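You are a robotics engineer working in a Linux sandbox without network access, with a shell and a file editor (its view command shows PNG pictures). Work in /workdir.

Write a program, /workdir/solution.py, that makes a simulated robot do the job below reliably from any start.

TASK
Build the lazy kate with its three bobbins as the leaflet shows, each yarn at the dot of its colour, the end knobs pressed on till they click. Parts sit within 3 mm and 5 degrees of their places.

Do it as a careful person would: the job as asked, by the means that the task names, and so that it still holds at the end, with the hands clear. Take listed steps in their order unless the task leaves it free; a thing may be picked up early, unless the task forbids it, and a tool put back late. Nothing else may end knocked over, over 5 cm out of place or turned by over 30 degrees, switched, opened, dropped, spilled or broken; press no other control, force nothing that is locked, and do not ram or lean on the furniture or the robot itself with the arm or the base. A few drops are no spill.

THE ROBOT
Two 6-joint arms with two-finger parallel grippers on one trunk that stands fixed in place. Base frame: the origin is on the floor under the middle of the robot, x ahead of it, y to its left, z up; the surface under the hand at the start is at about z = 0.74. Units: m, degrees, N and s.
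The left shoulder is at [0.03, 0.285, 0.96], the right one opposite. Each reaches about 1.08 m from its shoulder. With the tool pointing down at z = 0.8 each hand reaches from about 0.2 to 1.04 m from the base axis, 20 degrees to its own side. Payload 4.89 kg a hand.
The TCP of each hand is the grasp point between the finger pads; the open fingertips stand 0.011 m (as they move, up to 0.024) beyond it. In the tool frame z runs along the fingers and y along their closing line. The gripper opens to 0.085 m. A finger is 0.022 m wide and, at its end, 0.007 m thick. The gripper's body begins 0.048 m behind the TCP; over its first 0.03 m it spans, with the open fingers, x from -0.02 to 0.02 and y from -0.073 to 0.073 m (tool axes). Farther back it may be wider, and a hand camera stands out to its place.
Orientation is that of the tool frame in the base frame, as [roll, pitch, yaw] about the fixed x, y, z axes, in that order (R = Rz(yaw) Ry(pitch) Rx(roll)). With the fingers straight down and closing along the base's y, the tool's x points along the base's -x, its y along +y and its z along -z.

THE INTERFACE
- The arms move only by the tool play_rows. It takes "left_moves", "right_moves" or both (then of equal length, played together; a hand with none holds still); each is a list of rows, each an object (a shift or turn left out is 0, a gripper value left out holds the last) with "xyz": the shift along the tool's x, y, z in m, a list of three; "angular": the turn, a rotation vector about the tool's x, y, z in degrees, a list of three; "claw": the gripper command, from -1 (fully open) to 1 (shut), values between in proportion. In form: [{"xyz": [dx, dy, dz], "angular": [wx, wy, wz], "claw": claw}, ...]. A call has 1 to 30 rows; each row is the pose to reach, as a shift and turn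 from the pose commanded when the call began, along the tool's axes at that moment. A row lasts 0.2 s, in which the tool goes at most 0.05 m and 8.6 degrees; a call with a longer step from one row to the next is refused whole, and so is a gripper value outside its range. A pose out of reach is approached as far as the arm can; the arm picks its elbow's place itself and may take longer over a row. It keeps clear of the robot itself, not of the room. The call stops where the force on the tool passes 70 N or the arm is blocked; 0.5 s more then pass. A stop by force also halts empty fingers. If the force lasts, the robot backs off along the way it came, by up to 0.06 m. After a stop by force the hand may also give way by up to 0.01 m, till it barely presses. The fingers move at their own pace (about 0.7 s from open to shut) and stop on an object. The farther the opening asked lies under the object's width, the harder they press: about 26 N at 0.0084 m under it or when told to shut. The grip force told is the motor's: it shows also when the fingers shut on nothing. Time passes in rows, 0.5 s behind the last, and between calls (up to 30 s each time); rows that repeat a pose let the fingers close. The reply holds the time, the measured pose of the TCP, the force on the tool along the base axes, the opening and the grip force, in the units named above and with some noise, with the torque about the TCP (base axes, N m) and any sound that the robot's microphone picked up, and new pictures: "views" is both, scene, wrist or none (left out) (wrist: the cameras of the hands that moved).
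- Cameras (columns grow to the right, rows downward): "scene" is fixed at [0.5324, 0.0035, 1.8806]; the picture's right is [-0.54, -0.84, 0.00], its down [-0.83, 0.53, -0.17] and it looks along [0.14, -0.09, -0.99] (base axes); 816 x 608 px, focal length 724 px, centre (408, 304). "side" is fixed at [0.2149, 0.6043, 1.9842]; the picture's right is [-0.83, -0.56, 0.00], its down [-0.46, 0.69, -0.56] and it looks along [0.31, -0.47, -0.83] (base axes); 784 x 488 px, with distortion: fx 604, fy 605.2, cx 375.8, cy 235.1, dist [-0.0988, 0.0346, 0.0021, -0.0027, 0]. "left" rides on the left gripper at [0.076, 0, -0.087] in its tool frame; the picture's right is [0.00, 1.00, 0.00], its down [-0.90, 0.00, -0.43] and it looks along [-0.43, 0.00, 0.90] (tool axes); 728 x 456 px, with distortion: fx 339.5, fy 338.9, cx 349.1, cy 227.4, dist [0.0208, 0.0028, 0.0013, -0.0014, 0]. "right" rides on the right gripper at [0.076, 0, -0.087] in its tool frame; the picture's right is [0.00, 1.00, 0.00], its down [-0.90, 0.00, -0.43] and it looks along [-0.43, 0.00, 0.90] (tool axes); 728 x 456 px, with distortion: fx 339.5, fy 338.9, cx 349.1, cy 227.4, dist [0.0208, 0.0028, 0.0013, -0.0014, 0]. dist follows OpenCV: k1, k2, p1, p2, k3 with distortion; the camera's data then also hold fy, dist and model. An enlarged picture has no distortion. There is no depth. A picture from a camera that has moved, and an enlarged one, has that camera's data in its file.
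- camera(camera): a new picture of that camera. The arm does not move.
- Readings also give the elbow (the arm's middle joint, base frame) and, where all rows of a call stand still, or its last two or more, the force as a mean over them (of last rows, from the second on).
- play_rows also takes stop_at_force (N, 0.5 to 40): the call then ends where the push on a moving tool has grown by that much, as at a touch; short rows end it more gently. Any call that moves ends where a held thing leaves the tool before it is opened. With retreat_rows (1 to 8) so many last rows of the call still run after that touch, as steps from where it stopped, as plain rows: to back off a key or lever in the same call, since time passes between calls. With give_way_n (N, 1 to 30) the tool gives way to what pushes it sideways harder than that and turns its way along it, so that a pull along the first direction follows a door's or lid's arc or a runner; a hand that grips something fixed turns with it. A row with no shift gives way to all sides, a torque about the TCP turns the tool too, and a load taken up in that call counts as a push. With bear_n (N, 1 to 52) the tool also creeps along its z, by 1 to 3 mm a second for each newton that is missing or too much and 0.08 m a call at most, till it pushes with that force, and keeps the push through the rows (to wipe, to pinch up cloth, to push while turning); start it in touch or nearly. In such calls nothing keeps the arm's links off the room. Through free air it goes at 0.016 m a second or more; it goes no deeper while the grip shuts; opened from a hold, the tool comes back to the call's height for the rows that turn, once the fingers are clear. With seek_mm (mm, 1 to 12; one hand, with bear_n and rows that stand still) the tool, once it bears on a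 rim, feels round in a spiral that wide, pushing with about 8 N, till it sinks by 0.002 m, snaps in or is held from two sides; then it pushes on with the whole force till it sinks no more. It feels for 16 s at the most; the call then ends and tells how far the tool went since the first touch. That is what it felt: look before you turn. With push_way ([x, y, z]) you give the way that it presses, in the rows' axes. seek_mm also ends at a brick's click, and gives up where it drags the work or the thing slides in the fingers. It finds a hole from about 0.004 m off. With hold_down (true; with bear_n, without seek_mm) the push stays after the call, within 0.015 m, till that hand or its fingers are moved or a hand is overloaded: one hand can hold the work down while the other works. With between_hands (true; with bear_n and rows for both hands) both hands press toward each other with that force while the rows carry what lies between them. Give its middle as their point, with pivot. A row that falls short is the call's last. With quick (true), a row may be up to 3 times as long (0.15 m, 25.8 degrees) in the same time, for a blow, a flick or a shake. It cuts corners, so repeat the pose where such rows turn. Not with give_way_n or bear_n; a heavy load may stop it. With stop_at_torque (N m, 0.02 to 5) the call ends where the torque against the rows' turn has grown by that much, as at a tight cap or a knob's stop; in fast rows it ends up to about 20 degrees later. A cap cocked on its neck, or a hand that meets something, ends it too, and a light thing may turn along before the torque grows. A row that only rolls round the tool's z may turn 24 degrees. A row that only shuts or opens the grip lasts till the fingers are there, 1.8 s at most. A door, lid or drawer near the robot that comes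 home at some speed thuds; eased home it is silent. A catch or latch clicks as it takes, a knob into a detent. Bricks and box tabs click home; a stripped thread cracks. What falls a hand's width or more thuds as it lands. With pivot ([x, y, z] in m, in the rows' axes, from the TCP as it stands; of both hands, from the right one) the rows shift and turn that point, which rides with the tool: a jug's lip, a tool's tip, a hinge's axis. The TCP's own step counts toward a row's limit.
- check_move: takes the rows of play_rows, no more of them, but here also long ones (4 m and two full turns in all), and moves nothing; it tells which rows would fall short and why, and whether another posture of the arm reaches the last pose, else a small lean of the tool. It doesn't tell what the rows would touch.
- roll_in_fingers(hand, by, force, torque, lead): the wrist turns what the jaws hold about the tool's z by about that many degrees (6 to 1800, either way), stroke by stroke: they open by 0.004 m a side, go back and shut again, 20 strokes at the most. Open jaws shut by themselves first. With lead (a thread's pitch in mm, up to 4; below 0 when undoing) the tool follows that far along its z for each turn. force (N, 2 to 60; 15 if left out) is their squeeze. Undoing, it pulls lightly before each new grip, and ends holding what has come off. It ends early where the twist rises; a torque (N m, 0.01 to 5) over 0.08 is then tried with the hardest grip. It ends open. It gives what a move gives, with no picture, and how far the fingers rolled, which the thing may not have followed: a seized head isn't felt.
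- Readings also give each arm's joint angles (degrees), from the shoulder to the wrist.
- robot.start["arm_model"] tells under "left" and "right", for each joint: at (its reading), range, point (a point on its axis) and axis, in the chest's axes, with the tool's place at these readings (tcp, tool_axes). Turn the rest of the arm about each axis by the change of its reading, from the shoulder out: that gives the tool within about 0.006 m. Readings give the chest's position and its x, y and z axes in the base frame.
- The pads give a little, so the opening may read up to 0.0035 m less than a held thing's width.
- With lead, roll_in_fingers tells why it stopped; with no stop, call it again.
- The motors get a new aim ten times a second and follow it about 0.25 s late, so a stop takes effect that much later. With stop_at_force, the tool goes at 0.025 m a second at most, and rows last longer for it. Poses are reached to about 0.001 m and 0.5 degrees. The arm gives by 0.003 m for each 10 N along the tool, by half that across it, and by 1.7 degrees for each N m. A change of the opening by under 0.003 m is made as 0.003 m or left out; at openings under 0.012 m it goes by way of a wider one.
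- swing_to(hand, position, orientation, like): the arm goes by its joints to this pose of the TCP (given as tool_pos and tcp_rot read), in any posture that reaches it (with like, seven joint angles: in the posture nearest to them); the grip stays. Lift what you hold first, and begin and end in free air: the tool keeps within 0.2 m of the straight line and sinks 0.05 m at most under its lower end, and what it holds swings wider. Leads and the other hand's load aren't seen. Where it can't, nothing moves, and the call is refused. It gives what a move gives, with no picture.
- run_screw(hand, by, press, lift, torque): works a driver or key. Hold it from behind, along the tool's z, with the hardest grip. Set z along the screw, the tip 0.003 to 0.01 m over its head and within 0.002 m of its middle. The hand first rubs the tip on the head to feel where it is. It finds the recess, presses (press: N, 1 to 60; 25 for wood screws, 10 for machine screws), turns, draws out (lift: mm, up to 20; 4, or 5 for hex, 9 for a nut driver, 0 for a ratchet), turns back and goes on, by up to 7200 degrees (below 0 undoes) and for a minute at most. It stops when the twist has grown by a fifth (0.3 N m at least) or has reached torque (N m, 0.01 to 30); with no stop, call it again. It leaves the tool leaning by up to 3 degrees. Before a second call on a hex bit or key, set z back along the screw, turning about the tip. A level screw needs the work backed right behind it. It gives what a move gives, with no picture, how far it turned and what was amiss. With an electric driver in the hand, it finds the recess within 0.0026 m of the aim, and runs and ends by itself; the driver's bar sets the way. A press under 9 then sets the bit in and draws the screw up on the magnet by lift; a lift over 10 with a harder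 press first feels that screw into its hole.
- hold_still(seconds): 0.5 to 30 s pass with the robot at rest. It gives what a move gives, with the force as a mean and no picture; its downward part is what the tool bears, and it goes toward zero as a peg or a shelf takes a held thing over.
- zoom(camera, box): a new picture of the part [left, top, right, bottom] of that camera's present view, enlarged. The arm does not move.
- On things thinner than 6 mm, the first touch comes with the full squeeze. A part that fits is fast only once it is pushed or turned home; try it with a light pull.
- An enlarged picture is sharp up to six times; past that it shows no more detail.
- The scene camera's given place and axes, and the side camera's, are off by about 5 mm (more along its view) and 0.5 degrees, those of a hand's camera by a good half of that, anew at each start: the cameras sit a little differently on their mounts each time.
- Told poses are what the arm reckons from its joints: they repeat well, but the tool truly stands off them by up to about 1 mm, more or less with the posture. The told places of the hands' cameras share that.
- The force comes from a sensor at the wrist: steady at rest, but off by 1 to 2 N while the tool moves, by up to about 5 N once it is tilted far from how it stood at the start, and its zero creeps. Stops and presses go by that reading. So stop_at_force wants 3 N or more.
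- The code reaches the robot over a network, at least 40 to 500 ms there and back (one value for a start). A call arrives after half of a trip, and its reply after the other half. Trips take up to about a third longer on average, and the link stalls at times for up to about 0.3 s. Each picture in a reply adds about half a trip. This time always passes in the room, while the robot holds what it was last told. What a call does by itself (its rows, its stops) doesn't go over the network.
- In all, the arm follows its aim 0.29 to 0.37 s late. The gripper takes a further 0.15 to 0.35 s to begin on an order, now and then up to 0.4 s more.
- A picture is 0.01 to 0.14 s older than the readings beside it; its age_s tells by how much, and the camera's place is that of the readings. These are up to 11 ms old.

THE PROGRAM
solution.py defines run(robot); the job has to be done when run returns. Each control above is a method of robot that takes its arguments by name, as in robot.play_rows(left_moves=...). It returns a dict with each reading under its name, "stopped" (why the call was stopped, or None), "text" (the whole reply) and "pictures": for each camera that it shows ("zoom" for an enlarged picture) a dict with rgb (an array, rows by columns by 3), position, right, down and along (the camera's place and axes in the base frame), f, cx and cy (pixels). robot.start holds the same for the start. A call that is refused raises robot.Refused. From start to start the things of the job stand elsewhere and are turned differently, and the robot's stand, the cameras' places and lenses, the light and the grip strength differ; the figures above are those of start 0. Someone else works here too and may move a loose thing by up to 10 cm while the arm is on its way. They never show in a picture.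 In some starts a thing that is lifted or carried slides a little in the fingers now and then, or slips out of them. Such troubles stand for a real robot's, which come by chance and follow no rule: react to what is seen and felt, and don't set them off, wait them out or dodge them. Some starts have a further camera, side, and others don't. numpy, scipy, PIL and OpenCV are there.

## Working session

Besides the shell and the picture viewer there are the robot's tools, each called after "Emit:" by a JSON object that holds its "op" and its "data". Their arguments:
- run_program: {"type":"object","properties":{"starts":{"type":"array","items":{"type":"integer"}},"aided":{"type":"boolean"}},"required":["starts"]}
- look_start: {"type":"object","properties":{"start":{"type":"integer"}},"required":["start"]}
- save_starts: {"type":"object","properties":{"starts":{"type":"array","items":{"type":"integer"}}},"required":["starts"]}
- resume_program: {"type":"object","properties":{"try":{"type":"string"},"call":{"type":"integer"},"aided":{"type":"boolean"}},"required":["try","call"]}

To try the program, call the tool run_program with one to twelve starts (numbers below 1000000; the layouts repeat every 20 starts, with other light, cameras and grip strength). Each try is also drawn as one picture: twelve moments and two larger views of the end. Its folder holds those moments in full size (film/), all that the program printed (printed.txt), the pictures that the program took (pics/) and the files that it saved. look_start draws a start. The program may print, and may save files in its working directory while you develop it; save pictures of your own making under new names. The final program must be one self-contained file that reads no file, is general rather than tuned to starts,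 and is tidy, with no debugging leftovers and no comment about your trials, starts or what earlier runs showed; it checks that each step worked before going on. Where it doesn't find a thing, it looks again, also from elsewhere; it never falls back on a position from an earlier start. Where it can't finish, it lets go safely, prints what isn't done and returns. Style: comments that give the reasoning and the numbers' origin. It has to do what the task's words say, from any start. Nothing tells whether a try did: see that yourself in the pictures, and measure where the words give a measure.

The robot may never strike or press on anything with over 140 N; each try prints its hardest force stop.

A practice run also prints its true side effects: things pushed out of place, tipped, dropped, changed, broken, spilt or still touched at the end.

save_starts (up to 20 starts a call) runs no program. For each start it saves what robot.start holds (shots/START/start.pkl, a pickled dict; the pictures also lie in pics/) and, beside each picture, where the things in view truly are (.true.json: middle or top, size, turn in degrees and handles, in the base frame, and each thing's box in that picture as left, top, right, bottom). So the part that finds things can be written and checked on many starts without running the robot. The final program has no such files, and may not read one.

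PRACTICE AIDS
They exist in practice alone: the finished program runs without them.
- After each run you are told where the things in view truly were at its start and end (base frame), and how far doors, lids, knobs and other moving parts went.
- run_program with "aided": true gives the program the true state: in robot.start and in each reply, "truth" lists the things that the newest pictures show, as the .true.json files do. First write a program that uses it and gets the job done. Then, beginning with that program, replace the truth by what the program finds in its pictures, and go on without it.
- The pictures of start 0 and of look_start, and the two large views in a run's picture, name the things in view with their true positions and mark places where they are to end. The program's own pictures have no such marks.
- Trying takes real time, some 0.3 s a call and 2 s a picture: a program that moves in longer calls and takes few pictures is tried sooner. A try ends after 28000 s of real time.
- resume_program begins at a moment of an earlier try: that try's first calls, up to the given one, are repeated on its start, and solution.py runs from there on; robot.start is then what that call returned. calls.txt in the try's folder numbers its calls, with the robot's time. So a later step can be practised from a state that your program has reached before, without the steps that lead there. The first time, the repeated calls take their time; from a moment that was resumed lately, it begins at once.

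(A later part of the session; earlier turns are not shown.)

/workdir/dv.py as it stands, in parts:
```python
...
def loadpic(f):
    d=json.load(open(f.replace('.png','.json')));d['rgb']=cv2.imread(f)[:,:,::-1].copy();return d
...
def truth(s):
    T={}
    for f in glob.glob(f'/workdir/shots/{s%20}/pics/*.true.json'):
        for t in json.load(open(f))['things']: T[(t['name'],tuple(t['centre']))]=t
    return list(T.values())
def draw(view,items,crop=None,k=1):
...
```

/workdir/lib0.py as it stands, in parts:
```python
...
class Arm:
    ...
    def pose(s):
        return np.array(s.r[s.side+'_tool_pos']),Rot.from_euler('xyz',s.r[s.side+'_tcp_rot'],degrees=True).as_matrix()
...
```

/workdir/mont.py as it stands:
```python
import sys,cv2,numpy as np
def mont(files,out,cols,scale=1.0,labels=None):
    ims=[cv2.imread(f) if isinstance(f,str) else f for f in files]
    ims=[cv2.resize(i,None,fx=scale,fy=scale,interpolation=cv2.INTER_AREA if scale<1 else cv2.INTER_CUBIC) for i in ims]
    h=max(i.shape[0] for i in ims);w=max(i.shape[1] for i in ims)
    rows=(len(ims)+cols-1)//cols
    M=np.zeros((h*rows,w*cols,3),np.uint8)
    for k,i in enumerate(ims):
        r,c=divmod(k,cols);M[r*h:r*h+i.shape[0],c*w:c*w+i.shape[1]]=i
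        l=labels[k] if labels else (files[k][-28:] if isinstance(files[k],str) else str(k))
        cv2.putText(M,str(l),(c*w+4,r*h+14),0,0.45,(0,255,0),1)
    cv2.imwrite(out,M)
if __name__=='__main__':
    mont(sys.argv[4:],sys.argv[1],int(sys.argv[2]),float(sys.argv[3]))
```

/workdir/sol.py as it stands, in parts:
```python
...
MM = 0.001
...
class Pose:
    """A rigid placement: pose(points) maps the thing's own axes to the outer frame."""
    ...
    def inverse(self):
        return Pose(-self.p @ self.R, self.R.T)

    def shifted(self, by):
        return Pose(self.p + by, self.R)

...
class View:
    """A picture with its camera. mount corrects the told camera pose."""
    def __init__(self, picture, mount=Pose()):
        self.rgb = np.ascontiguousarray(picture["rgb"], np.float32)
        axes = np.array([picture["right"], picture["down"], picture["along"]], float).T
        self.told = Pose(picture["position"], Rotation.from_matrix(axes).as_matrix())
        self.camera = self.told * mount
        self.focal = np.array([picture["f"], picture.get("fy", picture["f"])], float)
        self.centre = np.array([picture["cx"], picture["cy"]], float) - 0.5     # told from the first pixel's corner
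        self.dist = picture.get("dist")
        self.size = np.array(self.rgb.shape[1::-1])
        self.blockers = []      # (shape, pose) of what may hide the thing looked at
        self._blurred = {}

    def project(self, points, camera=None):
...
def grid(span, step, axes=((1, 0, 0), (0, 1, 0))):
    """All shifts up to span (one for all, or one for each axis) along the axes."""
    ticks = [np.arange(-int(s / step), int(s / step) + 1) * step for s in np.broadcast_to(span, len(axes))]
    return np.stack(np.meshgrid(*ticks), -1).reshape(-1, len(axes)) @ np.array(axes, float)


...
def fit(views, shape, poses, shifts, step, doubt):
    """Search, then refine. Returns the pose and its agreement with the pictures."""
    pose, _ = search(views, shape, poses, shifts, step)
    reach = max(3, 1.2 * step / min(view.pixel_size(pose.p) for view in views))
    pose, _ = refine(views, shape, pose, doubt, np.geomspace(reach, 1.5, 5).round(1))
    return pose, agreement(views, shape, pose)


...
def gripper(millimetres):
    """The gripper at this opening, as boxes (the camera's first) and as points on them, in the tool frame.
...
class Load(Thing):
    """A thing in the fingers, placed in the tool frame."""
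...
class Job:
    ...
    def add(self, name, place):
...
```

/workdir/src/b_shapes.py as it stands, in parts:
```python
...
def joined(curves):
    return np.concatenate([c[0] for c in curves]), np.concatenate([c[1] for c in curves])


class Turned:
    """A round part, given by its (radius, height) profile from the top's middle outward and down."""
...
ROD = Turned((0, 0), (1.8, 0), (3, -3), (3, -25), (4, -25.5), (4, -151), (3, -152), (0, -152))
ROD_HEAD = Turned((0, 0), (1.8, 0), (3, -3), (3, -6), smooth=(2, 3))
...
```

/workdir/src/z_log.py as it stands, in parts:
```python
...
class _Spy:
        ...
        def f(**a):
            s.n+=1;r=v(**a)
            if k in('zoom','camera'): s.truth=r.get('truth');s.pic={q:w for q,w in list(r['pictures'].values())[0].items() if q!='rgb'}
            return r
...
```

```bash
cd /workdir && F='cut -c1-175'; echo 101; tail -42 runs/010_start101/log.txt | grep -v "look " | $F; for s in 107 110; do echo START $s; grep -B5 -A12 "has left" runs/010_start$s/log.txt | grep -v -E "options|look "| $F; done
```

```text
101
    fit sight_tip 0.56 [0.5503 0.0528 0.9036] d [-1.4 -0.3 -0. ] lean [-0.5  0.1] n1 0.0s
   r 308.7 lower [0.5503 0.0524 0.9842] e [0.4 0.1 0. ] [0.2 0.2 0.1] F [-0.1, -0.2, -0.1] w 0.0421  
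   r 315.4 lower [0.5504 0.0524 0.8632] e [ 0.1 -0.6  0.7] [ 0.1 -0.1  0.1] F [0.6, 0.5, 2.3] w 0.0421 {'stop_at_force': 7} 
    lower depth 108.3 of 109.0 off [-0.2  0.3]
   r 317.8 release [0.5505 0.0522 0.9543] e [-0.7 -0.2 -0.3] [ 0.1 -0.   0. ] F [0.0, 0.3, -0.3] w 0.0547 {'opening': np.float64(0.054400000000000004)} 
    fit confirm 0.49 [0.55   0.0525 0.8668] d [-1.7 -0.6  1.2] lean [-0.3  0.1] n1 0.1s
== add ['yellow core', 1]
    options left yaw 12 lean 20 rating 77.4 gap 34.7
    options right yaw 12 lean 0 rating 6.0 gap 38.7
    options right yaw 12 lean 0 rating 6.0 gap 38.7
   r 321.2 fly [ 0.8469 -0.3256  0.9543] e [-0.2 -0.   1. ] [0.1 0.  0.1] F [-0.1, 0.1, -0.4] w 0.0547 {'opening': np.float64(0.054400000000000004)} 
    fit locate 0.38 [ 0.8822 -0.3232  0.7619] d [ 1.1 -5.   0. ] lean [57.2  3.6] n5 0.1s
    options right yaw 4 lean 0 rating 6.0 gap 44.0
   r 323.6 hover_over [ 0.8472 -0.3254  0.815 ] e [-0.4 -0.2 -0.1] [-0.1 -0.   0. ] F [0.2, 0.3, -0.1] w 0.0547  
    fit locate 0.39 [ 0.8823 -0.3231  0.7617] d [ 0.4  0.2 -1.3] lean [57.2  3.7] n5 0.1s
    options right yaw 4 lean 0 rating 6.0 gap 44.1
   r 326.5 pick [ 0.8474 -0.3253  0.7689] e [-0.4 -0.6  0.2] [-0.1  0.1 -0.1] F [0.1, 0.1, 0.5] w 0.0547 {'stop_at_force': 8} 
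   r 328.0 pick [ 0.8472 -0.3255  0.769 ] e [-0.2 -0.4  0.1] [-0.1  0.1 -0. ] F [0.0, 0.4, 0.4] w 0.0403 {'opening': 0} 
    pick [-35.4   0.    7.4] [-57.3   0. ]
== put_down [1]
    options right yaw 0 lean 45 rating 0.0 gap 50.0
   r 332.1 fly [ 0.7396 -0.3     0.7976] e [-0.1  0.2 -0.1] [-0.   0.1 -0.2] F [-0.1, 0.2, 0.0] w 0.0403 {'opening': None} 
   r 334.6 put_down [ 0.7396 -0.3     0.7746] e [ 0.4 -0.   6.5] [-0.   0.1 -0.2] F [-0.2, 0.3, 0.6] w 0.0403 {'stop_at_force': 4} ["stopped in row 9 (right hand): the force o
   r 337.4 release [ 0.74   -0.3     0.9543] e [-1.2  0.2  0.4] [0. 0. 0.] F [-0.2, 0.2, -0.5] w 0.0544 {'opening': np.float64(0.054400000000000004)} 
    options left yaw 0 lean 20 rating 25.5 gap 41.4
    options right yaw 0 lean 45 rating 0.0 gap 50.0
    options right yaw 0 lean 45 rating 0.0 gap 50.0
   r 339.5 fly [ 0.7586 -0.3     0.9543] e [-2.2 -0.6 -0.8] [-0.1 -3.3  0. ] F [-0.6, 0.1, 0.5] w 0.0544 {'opening': np.float64(0.054400000000000004)} 
!! pick the right arm did not arrive: None
!! add the right arm did not arrive: None
   r 343.1 fly [ 0.33 -0.55  1.12] e [ 0.7 -0.4  0.2] [-0.1  0.1  0. ] F [0.6, 0.7, -0.3] w 0.0544 {'opening': None} 
    look_round base [0.637 0.096 0.757] 1.00 | rod [0.726 0.128 0.828] 1.00 | rod [0.639 0.091 0.828] 1.00 | rod [0.552 0.053 0.828] 1.00 | washer [0.726 0.128 0.777] 1.00 | w
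== add ['yellow core', 1]
    options left yaw 0 lean 20 rating 24.8 gap 40.3
    options right yaw 0 lean 45 rating 0.0 gap 48.8
    options right yaw 0 lean 45 rating 0.0 gap 48.8
   r 349.6 fly [ 0.7577 -0.2986  0.9543] e [-11.2  -5.    4.1] [ 0.3 -1.   0.1] F [-0.4, -0.4, 0.3] w 0.0544 {'opening': np.float64(0.054400000000000004)} 
!! pick the right arm did not arrive: None
!! add the right arm did not arrive: None
START 107
   r 343.0 pick [ 0.728  -0.2329  0.8193] e [-0.7 -0.3 -0.2] [ 0.3  0.1 -0.1] F [0.8, 0.6, 0.7] w 0.0548 {'stop_at_force': 8} 
   r 345.5 pick [ 0.7277 -0.233   0.8192] e [-0.4 -0.2 -0. ] [ 0.2 -0.  -0.1] F [0.4, 0.0, 0.8] w 0.042 {'opening': 0} 
    pick [-0.7  0.  -3.2] [0. 0.]
   r 348.4 fly [ 0.756  -0.0052  0.9999] e [-11.5 -92.5  -1.1] [-0.3  0.2 -0.2] F [0.5, -0.4, 0.8] w 0.0 {'opening': None} ['heard: thud', 'stopped in row 11 (right hand): the
!! add the blue core has left the fingers
   r 352.2 fly [ 0.33 -0.55  1.12] e [-0.5 -0.4 -0.9] [-0.1  0.  -0.2] F [0.7, 0.0, 0.4] w 0.0 {'opening': None} 
    look_round base [ 0.628 -0.019  0.756] 1.00 | rod [ 0.532 -0.021  0.827] 1.00 | rod [ 0.627 -0.013  0.827] 1.00 | rod [ 0.722 -0.005  0.827] 1.00 | washer [ 0.532 -0.021  
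== add ['blue core', 2]
   r 358.5 fly [ 0.7339 -0.1242  0.9538] e [-0.8  0.6  0.4] [ 0.1 -0.2  0.1] F [0.6, 0.1, 0.3] w 0.0548 {'opening': np.float64(0.054400000000000004)} 
    fit locate 0.45 [ 0.7356 -0.089   0.7614] d [0.4 0.2 0.1] lean [ 1.2 57.3] n5 0.1s
   r 360.8 hover_over [ 0.7349 -0.124   0.8146] e [-0.7  0.3  0.3] [ 0.1 -0.  -0.2] F [1.1, -0.2, 0.9] w 0.0548  
START 110
   r 441.7 pick [ 0.7108 -0.2647  0.7734] e [ 0.2 -0.1 -0.5] [-0.  -0.2 -0.1] F [0.7, 0.1, 0.4] w 0.0679 {'stop_at_force': 8} 
   r 444.1 pick [ 0.7109 -0.2647  0.7732] e [-0.  -0.2 -0.4] [-0.1  0.3 -0.1] F [-0.1, 0.7, 0.8] w 0.0562 {'opening': 0} 
    pick [ 0.  0. 11.] [ 0.2 -0. ]
   r 447.3 fly [0.7153 0.0999 0.9534] e [  -3.  -230.9   10.5] [-0.1  0.2  0.1] F [0.3, -0.5, 0.6] w 0.0016 {'opening': None} ['heard: thud', 'stopped in row 11 (right hand): 
!! add the flange has left the fingers
   r 451.3 fly [ 0.33 -0.55  1.12] e [-0.4 -0.1 -0.3] [-0.1 -0.3  0.2] F [0.7, -0.1, 0.4] w 0.0 {'opening': None} 
    look_round base [0.683 0.105 0.755] 1.00 | rod [0.766 0.059 0.826] 1.00 | rod [0.68  0.1   0.826] 1.00 | rod [0.594 0.141 0.826] 1.00 | washer [0.766 0.059 0.776] 1.00 | w
== add ['flange', 1]
   r 457.8 fly [ 0.7107 -0.2105  0.9531] e [ 0.  -0.4 -0.9] [ 0.1  0.1 -0. ] F [0.6, 0.0, 0.4] w 0.0679 {'opening': np.float64(0.068)} 
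    fit locate 0.66 [ 0.7122 -0.2077  0.7621] d [1.6 2.9 0.7] lean [-0.1 -0. ] n1 0.0s
   r 460.8 hover_over [ 0.7122 -0.2077  0.7907] e [-0.  -0.4 -0. ] [ 0.1  0.1 -0. ] F [0.7, 0.2, 0.9] w 0.0679  
```

```bash
cd /workdir && cat > lk.py <<'E'
from sol import *
from dv import loadpic,draw
from mont import mont
import pickle,re,glob,json,sys,time
np.set_printoptions(precision=2,suppress=True,linewidth=200)
def looks(pat,who=None):
    for run in sorted(glob.glob('/workdir/runs/'+pat)):
        L=pickle.load(open(run+'/looks.pkl','rb'))
        fs=[(f,json.load(open(f))) for f in sorted(glob.glob(run+'/pics/*.json')) if not f.endswith('true.json')]
        for l in L:
            if who and l['who'] not in who: continue
            p=l['pic'];f=next((f for f,d in fs if np.allclose(d['position'],p['position'],atol=6e-5) and abs(d['cx']-p['cx'])<0.06 and abs(d['f']-p['f'])<0.06),None)
            if f is None: continue
            l['file']=f.replace('.json','.png');l['run']=run[-3:];l['T']=Pose(*l['pose']);T=l['truth'] or [];l['truth']=T['things'] if isinstance(T,dict) else T
            l['L']=l['load'] and Load(l['load'][0],Pose(*l['load'][1:]))
            yield l
def view(l,first=1):
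    v=View(loadpic(l['file']),Pose(*l['mount']));v.blockers=[(b,l['T']*at) for b,at in gripper(round(l['opening']/MM))[0][first:]]
    if l['L'] and l['who']!='gauge': v.blockers.append((l['L'].shape,l['T']*l['L'].pose))
    return v
def near(l,p,r=0.04):
    c=[t for t in l['truth'] if np.linalg.norm(np.array(t['centre'])-p)<r]
    return min(c,key=lambda t:np.linalg.norm(np.array(t['centre'])-p)) if c else None
E
python - <<'E'
from lk import *
seen=set()
for l in looks('010_start10[02]'):
    for t in l['truth']:
        if ('knob' in t['name'] or 'rail' in t['name']) and (t['name'],tuple(t['foot_top_z'])) not in seen and (l['who']!='gauge' and l['who']!='sight_tip'):
            seen.add((t['name'],tuple(t['foot_top_z'])));print(l['run'],l['who'],{k:v for k,v in t.items() if k!='box'})
S=pickle.load(open('shots/0/start.pkl','rb'))
for s in('left','right'):
    print(s,json.dumps(S['arm_model'][s])[:1200])
E
grep -E "calibrate \(|sight_base" runs/010_start110/log.txt | cut -c1-170
```

```text
100 look_round {'name': 'top rail', 'centre': [0.681, -0.037, 1.084], 'size': [0.24, 0.026, 0.012], 'yaw': 40.0, 'tilt': 3, 'foot_top_z': [1.072, 1.096]}
100 look_round {'name': 'end knob', 'centre': [0.649, 0.354, 0.779], 'size': [0.023, 0.023, 0.022], 'yaw': -98.0, 'tilt': 0, 'foot_top_z': [0.768, 0.79]}
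100 confirm {'name': 'top rail', 'centre': [0.653, -0.036, 0.884], 'size': [0.24, 0.026, 0.012], 'yaw': 53.0, 'tilt': 0, 'foot_top_z': [0.878, 0.89]}
100 confirm {'name': 'end knob', 'centre': [0.71, 0.04, 0.903], 'size': [0.023, 0.023, 0.022], 'yaw': -99.0, 'tilt': 0, 'foot_top_z': [0.892, 0.914]}
100 pick {'name': 'end knob', 'centre': [0.711, 0.04, 0.902], 'size': [0.023, 0.023, 0.022], 'yaw': -99.0, 'tilt': 0, 'foot_top_z': [0.891, 0.913]}
left {"at": [12.6, 3.41, 0.0, 94.66, 98.08, 90.0, 12.63], "range": [[-170.0, 170.0], [-95.0, 112.0], [0.0, 0.0], [2.0, 164.0], [-66.0, 273.0], [-170.0, 170.0], [-175.0, 175.0]], "point": [[0.06, 0.42, 0.0], [0.0299, 0.2853, 0.0], [0.0299, 0.2853, 0.0], [0.0831, 0.4077, 0.4242], [0.4619, 0.323, 0.3692], [0.4342, 0.1991, 0.3692], [0.5318, 0.1773, 0.2693]], "axis": [[0.0, 0.0, -1.0], [0.2181, 0.9759, 0.0], [0.0, 0.0, 0.0], [0.2181, 0.9759, 0.0], [-0.2181, -0.9759, 0.0], [0.9759, -0.2181, 0.0002], [-0.0003, 0.0, 1.0]], "slides": [false, false, false, false, false, false, false], "tcp": [0.5319, 0.1773, 0.1272], "tool_axes": [[-1.0, -0.0007, -0.0003], [-0.0007, 1.0, 0.0], [0.0003, 0.0, -1.0]]}
right {"at": [-5.58, 16.85, 0.0, 89.24, 106.08, 90.02, -5.65], "range": [[-170.0, 170.0], [-95.0, 112.0], [0.0, 0.0], [2.0, 164.0], [-66.0, 273.0], [-170.0, 170.0], [-175.0, 175.0]], "point": [[0.06, -0.42, 0.0], [0.0734, -0.2827, 0.0], [0.0734, -0.2827, 0.0], [0.1833, -0.425, 0.4068], [0.5581, -0.4616, 0.2981], [0.5705, -0.3352, 0.2981], [0.67, -0.345, 0.1981]], "axis": [[0.0, 0.0, 1.0], [0.0972, 0.9953, 0.0], [0.0, 0.0, 0.0], [0.0972, 0.9953, 0.0], [-0.0972, -0.9953, 0.0], [-0.9953, 0.0972, 0.0002], [-0.0002, -0.0003, -1.0]], "slides": [false, false, false, false, false, false, false], "tcp": [0.67, -0.345, 0.056], "tool_axes": [[-1.0, -0.0012,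 0.0002], [-0.0012, 1.0, -0.0003], [-0.0002, -0.0003, -1.0]]}
    calibrate (array([-0.5003, -0.0704, -4.4983]), array([-0.0089,  0.1835,  0.1573]), array([0.6812, 0.1025, 0.7736]), 154.99813623116788)
    calibrate (array([-1.0766, -0.1164, -8.4563]), array([ 0.2163, -0.0642,  0.4571]), array([0.6807, 0.1005, 0.7714]), 154.8163260838222)
    look sight_base call 38
    fit sight_base 0.63 [0.6808 0.1009 0.7714] d [0.1 0.4 0. ] lean [-0.  0.] n3 0.1s
    look sight_base call 54
    fit sight_base 0.61 [0.6807 0.1007 0.7714] d [-0.2 -0.2 -0. ] lean [-0.  0.] n3 0.1s
    look sight_base call 70
    fit sight_base 0.60 [0.6802 0.0999 0.7714] d [-0.4 -0.8 -0. ] lean [-0.  0.] n3 0.1s
    look sight_base call 300
    fit sight_base 0.19 [0.6922 0.0947 0.7714] d [12.  -5.2  0. ] lean [-0.  0.] n3 0.1s
```

```bash
cd /workdir && ls runs/009_start21/film | tail -4; python - <<'E'
import cv2,glob
f=sorted(glob.glob('/workdir/runs/009_start21/film/*'))
im=cv2.imread([x for x in f if 'end' not in x][-1]);print(im.shape)
cv2.imwrite('/workdir/v/a.png',cv2.resize(im[170:420,440:760],None,fx=3,fy=3,interpolation=cv2.INTER_CUBIC))
E
```

```text
08_97s.png
09_109s.png
10_126s.png
11_136s.png
(400, 640, 3)
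```

View /workdir/v/a.png

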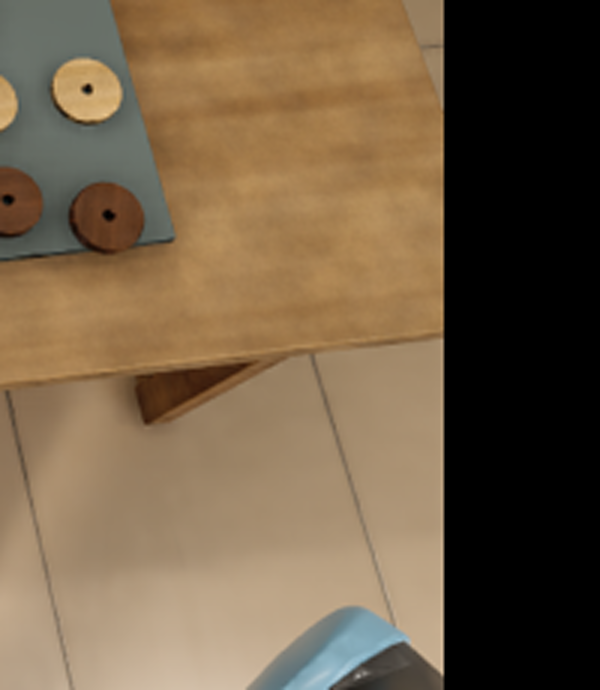

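```bash
cd /workdir && python - <<'E'
from lk import *
ims=[]
for l in looks('010_start10[3780]',['gauge']):
    if l['L'].name!='rod': continue
    v=view(l);v.blockers=[];T=l['T'];t=near(l,T(l['L'].middle));c=T.inverse()(np.array(t['centre']))*1000
    print(l['run'],l['file'][-12:],c.round(1),l['L'].middle*1000)
    g=T*Pose(np.array([c[0],0.5,c[2]])*MM+l['L'].pose.axis*0.076,l['L'].pose.R)
    v.rgb=255*(v.rgb/255)**0.7
    u=v.project(g.p);im=draw(v,[(ROD,g)],k=2);ims.append(im[:,int(2*u[0])-70:int(2*u[0])+70])
mont(ims,'v/a.png',12)
E
```

```text
100 048_zoom.png [-0.9 -0.3 45.8] [ 0.44  0.   46.61]
100 073_zoom.png [-1.3 -0.2 45.2] [ 0.43  0.   45.65]
100 093_zoom.png [-1.  -0.4 44.4] [ 0.25  0.   45.6 ]
103 047_zoom.png [-0.8  0.1 45.4] [-0.53  0.   45.4 ]
103 067_zoom.png [ 8.   0.3 46.5] [ 0.58  0.   45.88]
103 081_zoom.png [ 7.8 -0.  46.4] [ 0.61  0.21 53.64]
107 047_zoom.png [-0.6 -0.1 46.7] [ 0.25  0.   46.42]
107 070_zoom.png [-1.2 -0.4 45.1] [ 0.19  0.   45.36]
107 094_zoom.png [-1.4  0.3 61.2] [-0.13  0.   45.81]
108 047_zoom.png [ 4.4 -0.1 44.4] [ 5.52  0.   45.55]
108 069_zoom.png [ 5.5 -0.  44.7] [-0.54  0.   44.98]
108 083_zoom.png [ 6.3  0.1 44.5] [-0.47 -1.02 51.31]
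```

View /workdir/v/a.png

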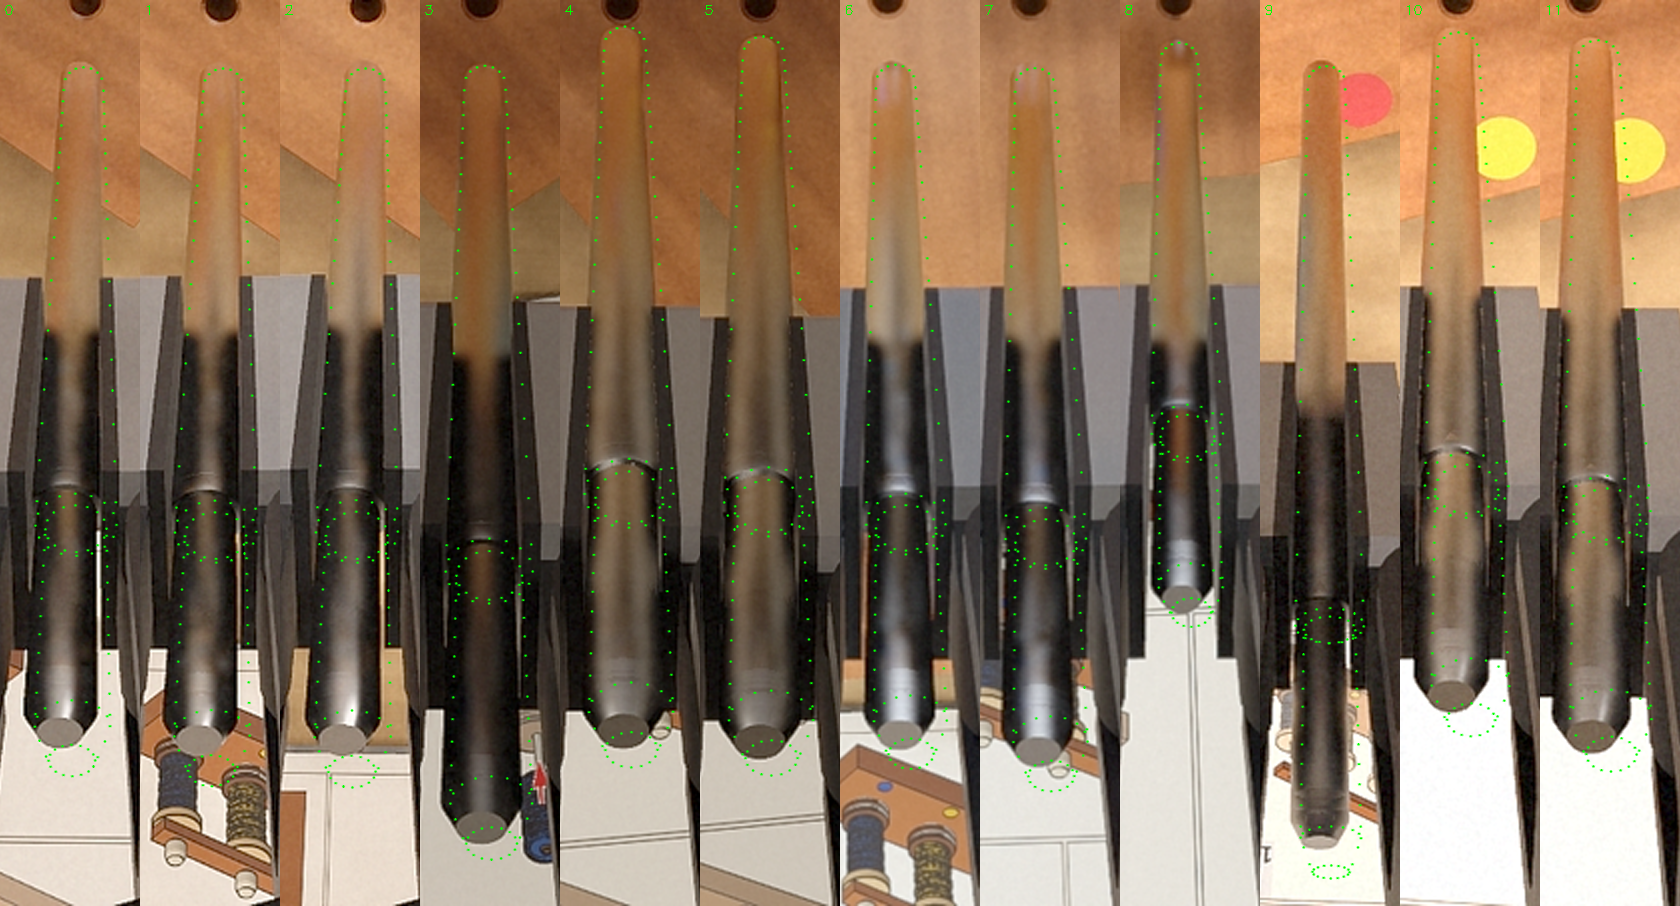

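```bash
cd /workdir && python - <<'E'
from lk import *
ims=[]
SH=Turned((3,-22),(3,-25),(4,-25.5),(4,-29),smooth=(0,3))
for l in looks('010_start*',['gauge']):
    if l['L'].name!='rod': continue
    v=view(l);v.blockers=[];T=l['T'];t=near(l,T(l['L'].middle));c=T.inverse()(np.array(t['centre']))*1000
    d=c-l['L'].middle*1000
    if abs(d[0])>3: continue
    g=T*l['L'].pose;axes=T.R.T
    p,s=fit([v],ROD_HEAD,[g],grid(np.array([1.5,22])*MM,0.25*MM,[axes[1],g.axis]),0.25*MM,[0.2*MM]*3+[0]*3)
    v.rgb=255*(v.rgb/255)**0.6
    u=v.project(p([0,0,-0.025]))*4;im=draw(v,[(SH,p)],k=4);ims.append(im[int(u[1])-140:int(u[1])+100,int(u[0])-100:int(u[0])+100])
mont(ims[:24],'v/a.png',8)
E
```

```text
(no output)
```

View /workdir/v/a.png

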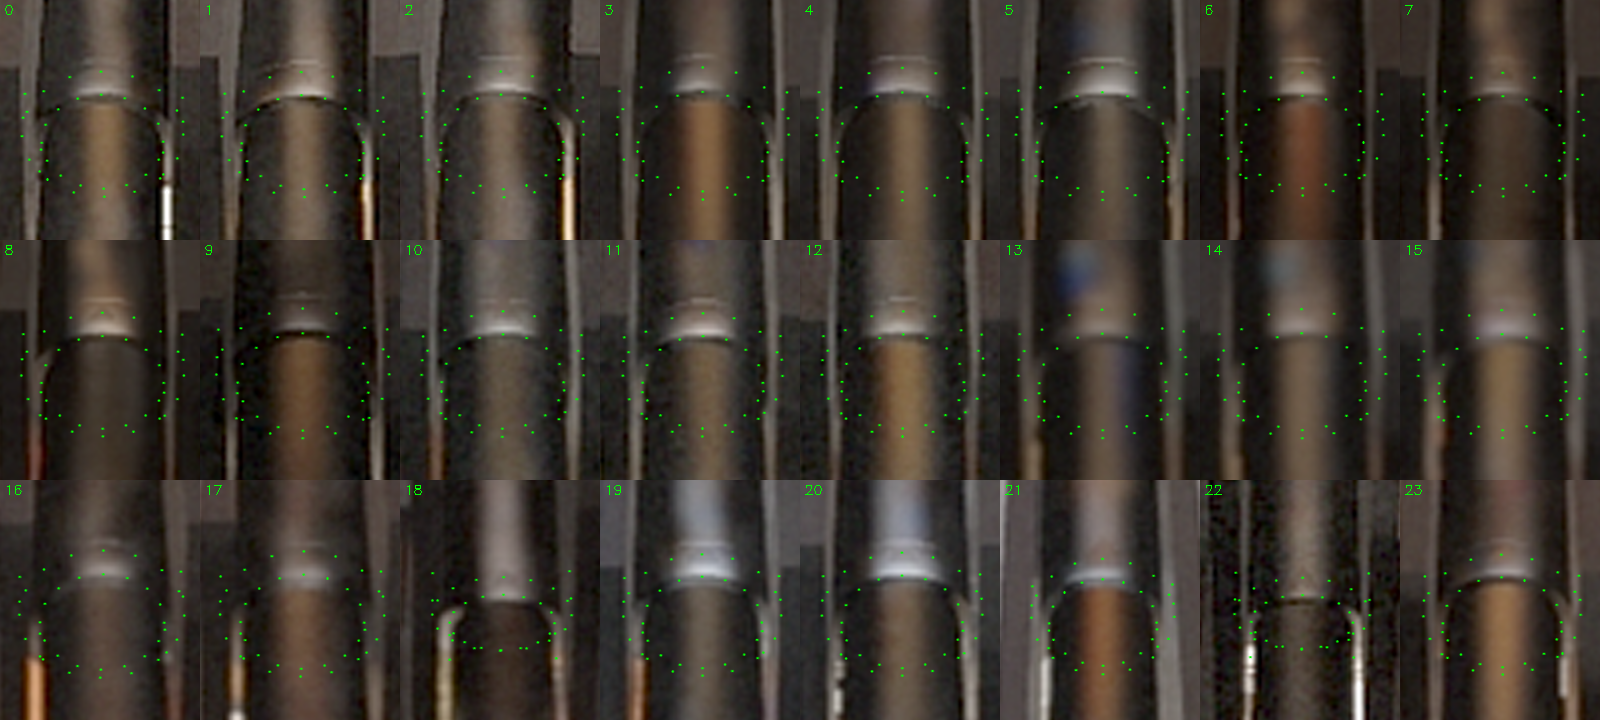

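```bash
cd /workdir && cat > t_rod3.py <<'E'
from lk import *
class Both:
    def __init__(s,*a): s.a=a
    def outline(s,eye,fine): return joined([x.outline(eye,fine) for x in s.a])
H=Turned((0,0),(1.8,0),(3,-3),(3,-25),smooth=(2,))
H2=Turned((0,0),(1.8,0),(3,-3),(3,-12),smooth=(2,3))
CR=Turned((3,-24),(3,-25),smooth=(0,))
FOOT=Turned((4,-145),(4,-151),(3,-152),(0,-152),smooth=(0,))
shapes=dict(H=H,H2=H2,H2C=Both(H2,CR),H2CF=Both(H2,CR,FOOT),H2F=Both(H2,FOOT))
E={k:[] for k in shapes}
for l in looks('010_start*',['gauge']):
    if l['L'].name!='rod': continue
    v=view(l);v.blockers=[];T=l['T'];t=near(l,T(l['L'].middle));c=T.inverse()(np.array(t['centre']))*1000
    d=c-l['L'].middle*1000
    g=T*l['L'].pose;axes=T.R.T;out=[]
    for k,sh in shapes.items():
        p,s=fit([v],sh,[g.shifted(axes[2]*0.005)],grid(np.array([9,1,14])*MM,0.4*MM,axes),0.4*MM,[3*MM]*3+[0]*3)
        e=(T.inverse()(p.p)-l['L'].pose.p)*1000;out+=[k,e[::2].round(1),round(s,2)]
        if abs(d).max()<3:E[k].append(e)
    print(l['run'],d[::2].round(1),*out)
for k in E: print(k,np.median(E[k],0),np.std(E[k],0))
E
python t_rod3.py
```

```text
100 [-1.4 -0.8] H [-1.7  1.9] 0.46 H2 [-6.9  5.9] 0.47 H2C [ 2.5 -1.4] 0.33 H2CF [-0.8  1.2] 0.41 H2F [-0.9  1.2] 0.49
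100 [-1.7 -0.5] H [-5.7  5.1] 0.47 H2 [-4.8  4.5] 0.49 H2C [-4.1  4. ] 0.36 H2CF [-4.6  4.3] 0.29 H2F [-1.1  1.7] 0.38
100 [-1.2 -1.2] H [-3.4  3.1] 0.42 H2 [-2.   2.1] 0.4 H2C [-3.8  3.5] 0.32 H2CF [0.4 0.3] 0.3 H2F [-0.1  0.6] 0.36
101 [ 0.1 -0. ] H [-1.6  1.7] 0.47 H2 [-1.8  1.9] 0.49 H2C [-1.5  1.6] 0.41 H2CF [-7.9  6.3] 0.27 H2F [-8.3  6.6] 0.35
101 [-0.5  0.7] H [-1.8  2.6] 0.48 H2 [-2.5  3.1] 0.54 H2C [0.1 1.2] 0.41 H2CF [-0.2  1.5] 0.42 H2F [-0.5  1.7] 0.49
101 [-0.1  0.4] H [-2.6  2.2] 0.48 H2 [-7.6  5.7] 0.46 H2C [-6.7  5.1] 0.35 H2CF [-1.3  1.2] 0.45 H2F [-1.3  1.2] 0.53
102 [-0.8 -1.1] H [-2.   2.1] 0.45 H2 [-4.1  3.6] 0.49 H2C [-1.7  1.9] 0.38 H2CF [0.  0.6] 0.37 H2F [-0.3  0.9] 0.44
102 [-0.9 -0.8] H [-7.6  5.7] 0.38 H2 [-3.6  2.8] 0.49 H2C [-1.9  1.6] 0.36 H2CF [-0.4  0.4] 0.42 H2F [-0.5  0.5] 0.49
102 [-0.1 -0.9] H [ 8.3 17.7] 0.41 H2 [-4.8  3.6] 0.46 H2C [-3.1  2.4] 0.35 H2CF [-0.3  0.4] 0.42 H2F [-0.4  0.4] 0.48
103 [-0.2 -0. ] H [-6.5  5.3] 0.47 H2 [0.9 0.4] 0.53 H2C [0.7 0.5] 0.43 H2CF [-0.5  1.3] 0.46 H2F [-0.3  1.2] 0.53
103 [7.4 0.6] H [-8.4 14.1] 0.45 H2 [-2.5  9.6] 0.46 H2C [-2.5  9.6] 0.34 H2CF [6.4 2.8] 0.43 H2F [6.8 2.5] 0.5
103 [ 7.2 -7.2] H [-8.7  6. ] 0.44 H2 [-5.5  3.8] 0.4 H2C [-8.8  6.2] 0.34 H2CF [-2.9  1.9] 0.28 H2F [-0.4 -0.1] 0.42
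104 [0.4 0.1] H [ 7.4 18.2] 0.41 H2 [ 8.6 19.3] 0.4 H2C [ 7.2 18.4] 0.26 H2CF [-0.5  0.7] 0.38 H2F [-0.6  0.8] 0.44
104 [-0.3  0.5] H [-3.4  3.3] 0.44 H2 [-6.6  5.8] 0.43 H2C [-0.2  0.8] 0.36 H2CF [-0.4  1. ] 0.39 H2F [-0.8  1.3] 0.44
104 [ 0.  -0.9] H [ 7.8 18.3] 0.36 H2 [-0.3  0.1] 0.39 H2C [-1.7  1.1] 0.33 H2CF [-0.5  0.2] 0.36 H2F [-0.6  0.2] 0.42
105 [ 0.1 -0.2] H [-2.7  3.1] 0.44 H2 [-7.9  6.7] 0.51 H2C [-7.9  6.7] 0.37 H2CF [-1.2  1.9] 0.41 H2F [-1.2  2. ] 0.48
105 [ 0.4 -0.8] H [-6.3  5.3] 0.46 H2 [-6.9  5.8] 0.56 H2C [-6.4  5.4] 0.41 H2CF [-0.2  1. ] 0.36 H2F [-1.4  1.8] 0.46
105 [ 0.7 -0.6] H [-2.2  2.6] 0.43 H2 [-5.2  4.6] 0.44 H2C [-4.8  4.4] 0.34 H2CF [-6.  17.4] 0.25 H2F [-6.  17.4] 0.3
106 [-1.8 -1.1] H [-4.4  3.4] 0.48 H2 [-1.8  1.5] 0.52 H2C [-7.6  5.8] 0.36 H2CF [-0.8  0.7] 0.4 H2F [-1.   0.9] 0.51
106 [-1.4 -1.6] H [-5.2  3.8] 0.45 H2 [-8.5  6.2] 0.39 H2C [ 1.7 -1.4] 0.3 H2CF [-1.9  1.3] 0.37 H2F [-1.7  1.2] 0.45
106 [-1.7 -2. ] H [-7.8  5.2] 0.58 H2 [-7.3  4.9] 0.64 H2C [-2.   1.5] 0.51 H2CF [-0.9  0.8] 0.49 H2F [-0.7  0.7] 0.58
107 [-0.9  0.3] H [-2.   2.8] 0.52 H2 [-2.3  3.1] 0.54 H2C [-1.9  2.8] 0.44 H2CF [-0.6  1.8] 0.42 H2F [-0.6  1.8] 0.51
107 [-1.4 -0.3] H [-6.1  5.3] 0.41 H2 [-7.2  6.1] 0.39 H2C [-7.4  6.3] 0.29 H2CF [-6.4  5.5] 0.29 H2F [-6.8  5.9] 0.35
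107 [-1.3 15.4] H [-2.2 17.8] 0.58 H2 [-2.6 18.1] 0.58 H2C [-1.8 17.3] 0.51 H2CF [-1.2 16.8] 0.44 H2F [-1.2 16.8] 0.48
108 [-1.1 -1.2] H [-7.3  5.8] 0.53 H2 [-7.5  5.9] 0.61 H2C [-2.7  2.8] 0.43 H2CF [-0.6  1.4] 0.46 H2F [-0.6  1.4] 0.57
108 [ 6.  -0.3] H [-8.9 13.5] 0.45 H2 [-6.9 12.2] 0.39 H2C [-7.6 12.4] 0.42 H2CF [-1.8  8.1] 0.33 H2F [-2.1  8.2] 0.41
108 [ 6.8 -6.8] H [-8.9  7.3] 0.4 H2 [-7.6  6.3] 0.41 H2C [-7.   5.9] 0.32 H2CF [ 6.9 -5.5] 0.33 H2F [ 6.8 -5.4] 0.41
109 [ 0.7 -0.2] H [ 9.9 15.5] 0.44 H2 [-5.8  4.7] 0.5 H2C [-1.8  1.8] 0.39 H2CF [-0.3  0.7] 0.34 H2F [-0.5  0.9] 0.4
109 [0.2 0.4] H [ 3.5 -2.2] 0.37 H2 [-1.4  1.4] 0.43 H2C [ 3.  -1.8] 0.25 H2CF [-0.8  1. ] 0.39 H2F [-0.9  1. ] 0.46
109 [ 0.6 -0.3] H [ 3.4 -2.2] 0.33 H2 [ 4.7 -3.2] 0.38 H2C [ 7.2 -5.1] 0.3 H2CF [-0.9  1. ] 0.36 H2F [-1.  1.] 0.44
110 [-0.2 -1.4] H [-4.5  3.7] 0.53 H2 [-5.8  4.7] 0.55 H2C [-2.9  2.4] 0.44 H2CF [-0.9  0.8] 0.35 H2F [-1.3  1.1] 0.42
110 [ 0.4 -1.6] H [-2.2  1.8] 0.45 H2 [-4.8  3.9] 0.42 H2C [-2.1  1.7] 0.3 H2CF [-2.   1.7] 0.3 H2F [-6.   4.9] 0.38
110 [ 0.5 -2. ] H [-4.8  3.8] 0.39 H2 [-7.1  5.6] 0.34 H2C [-7.9  5.4] 0.23 H2CF [-1.4  3.8] 0.36 H2F [-7.6  5.1] 0.34
111 [ 0.  -0.8] H [-1.6  2.3] 0.43 H2 [-2.6  3. ] 0.45 H2C [-1.6  2.3] 0.37 H2CF [-0.9  1.7] 0.37 H2F [-0.8  1.7] 0.44
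111 [-0.3 -1.3] H [-2.6  2.5] 0.5 H2 [-8.1  6.5] 0.51 H2C [-2.7  2.6] 0.45 H2CF [-2.7  2.5] 0.4 H2F [-7.   5.7] 0.45
111 [ 0.1 -0.5] H [ 7.7 18. ] 0.35 H2 [ 2.9 -8.8] 0.45 H2C [0.2 2.4] 0.22 H2CF [-8.3  6.3] 0.31 H2F [-8.5  6.5] 0.4
H [-2.59 -0.35  3.36] [5.01 0.58 5.65]
H2 [-4.84 -0.22  4.51] [3.97 0.63 4.21]
H2C [-1.95 -0.28  2.39] [3.77 0.62 3.79]
H2CF [-0.83 -0.24  1.24] [2.29 0.61 3.22]
H2F [-0.9  -0.22  1.25] [2.72 0.61 3.31]
```

```bash
cd /workdir && ls && wc -l src/*.py
```

```text
build.py
dv.py
lib0.py
lk.py
mont.py
pics
runs
shots
sol.py
solution.py
src
start0
t_cal.py
t_col.py
t_conv.py
t_core.py
t_dim.py
t_geo.py
t_held.py
t_knob.py
t_mock.py
t_prof.py
t_rod.py
t_rod2.py
t_rod3.py
t_sock.py
t_sq.py
t_sur.py
v
x1.py
x2.py
x3.py
   78 src/a_head.py
  161 src/b_shapes.py
  178 src/c_view.py
  244 src/d_survey.py
  192 src/e_hand.py
  458 src/f_job.py
   62 src/z_log.py
 1373 total
```

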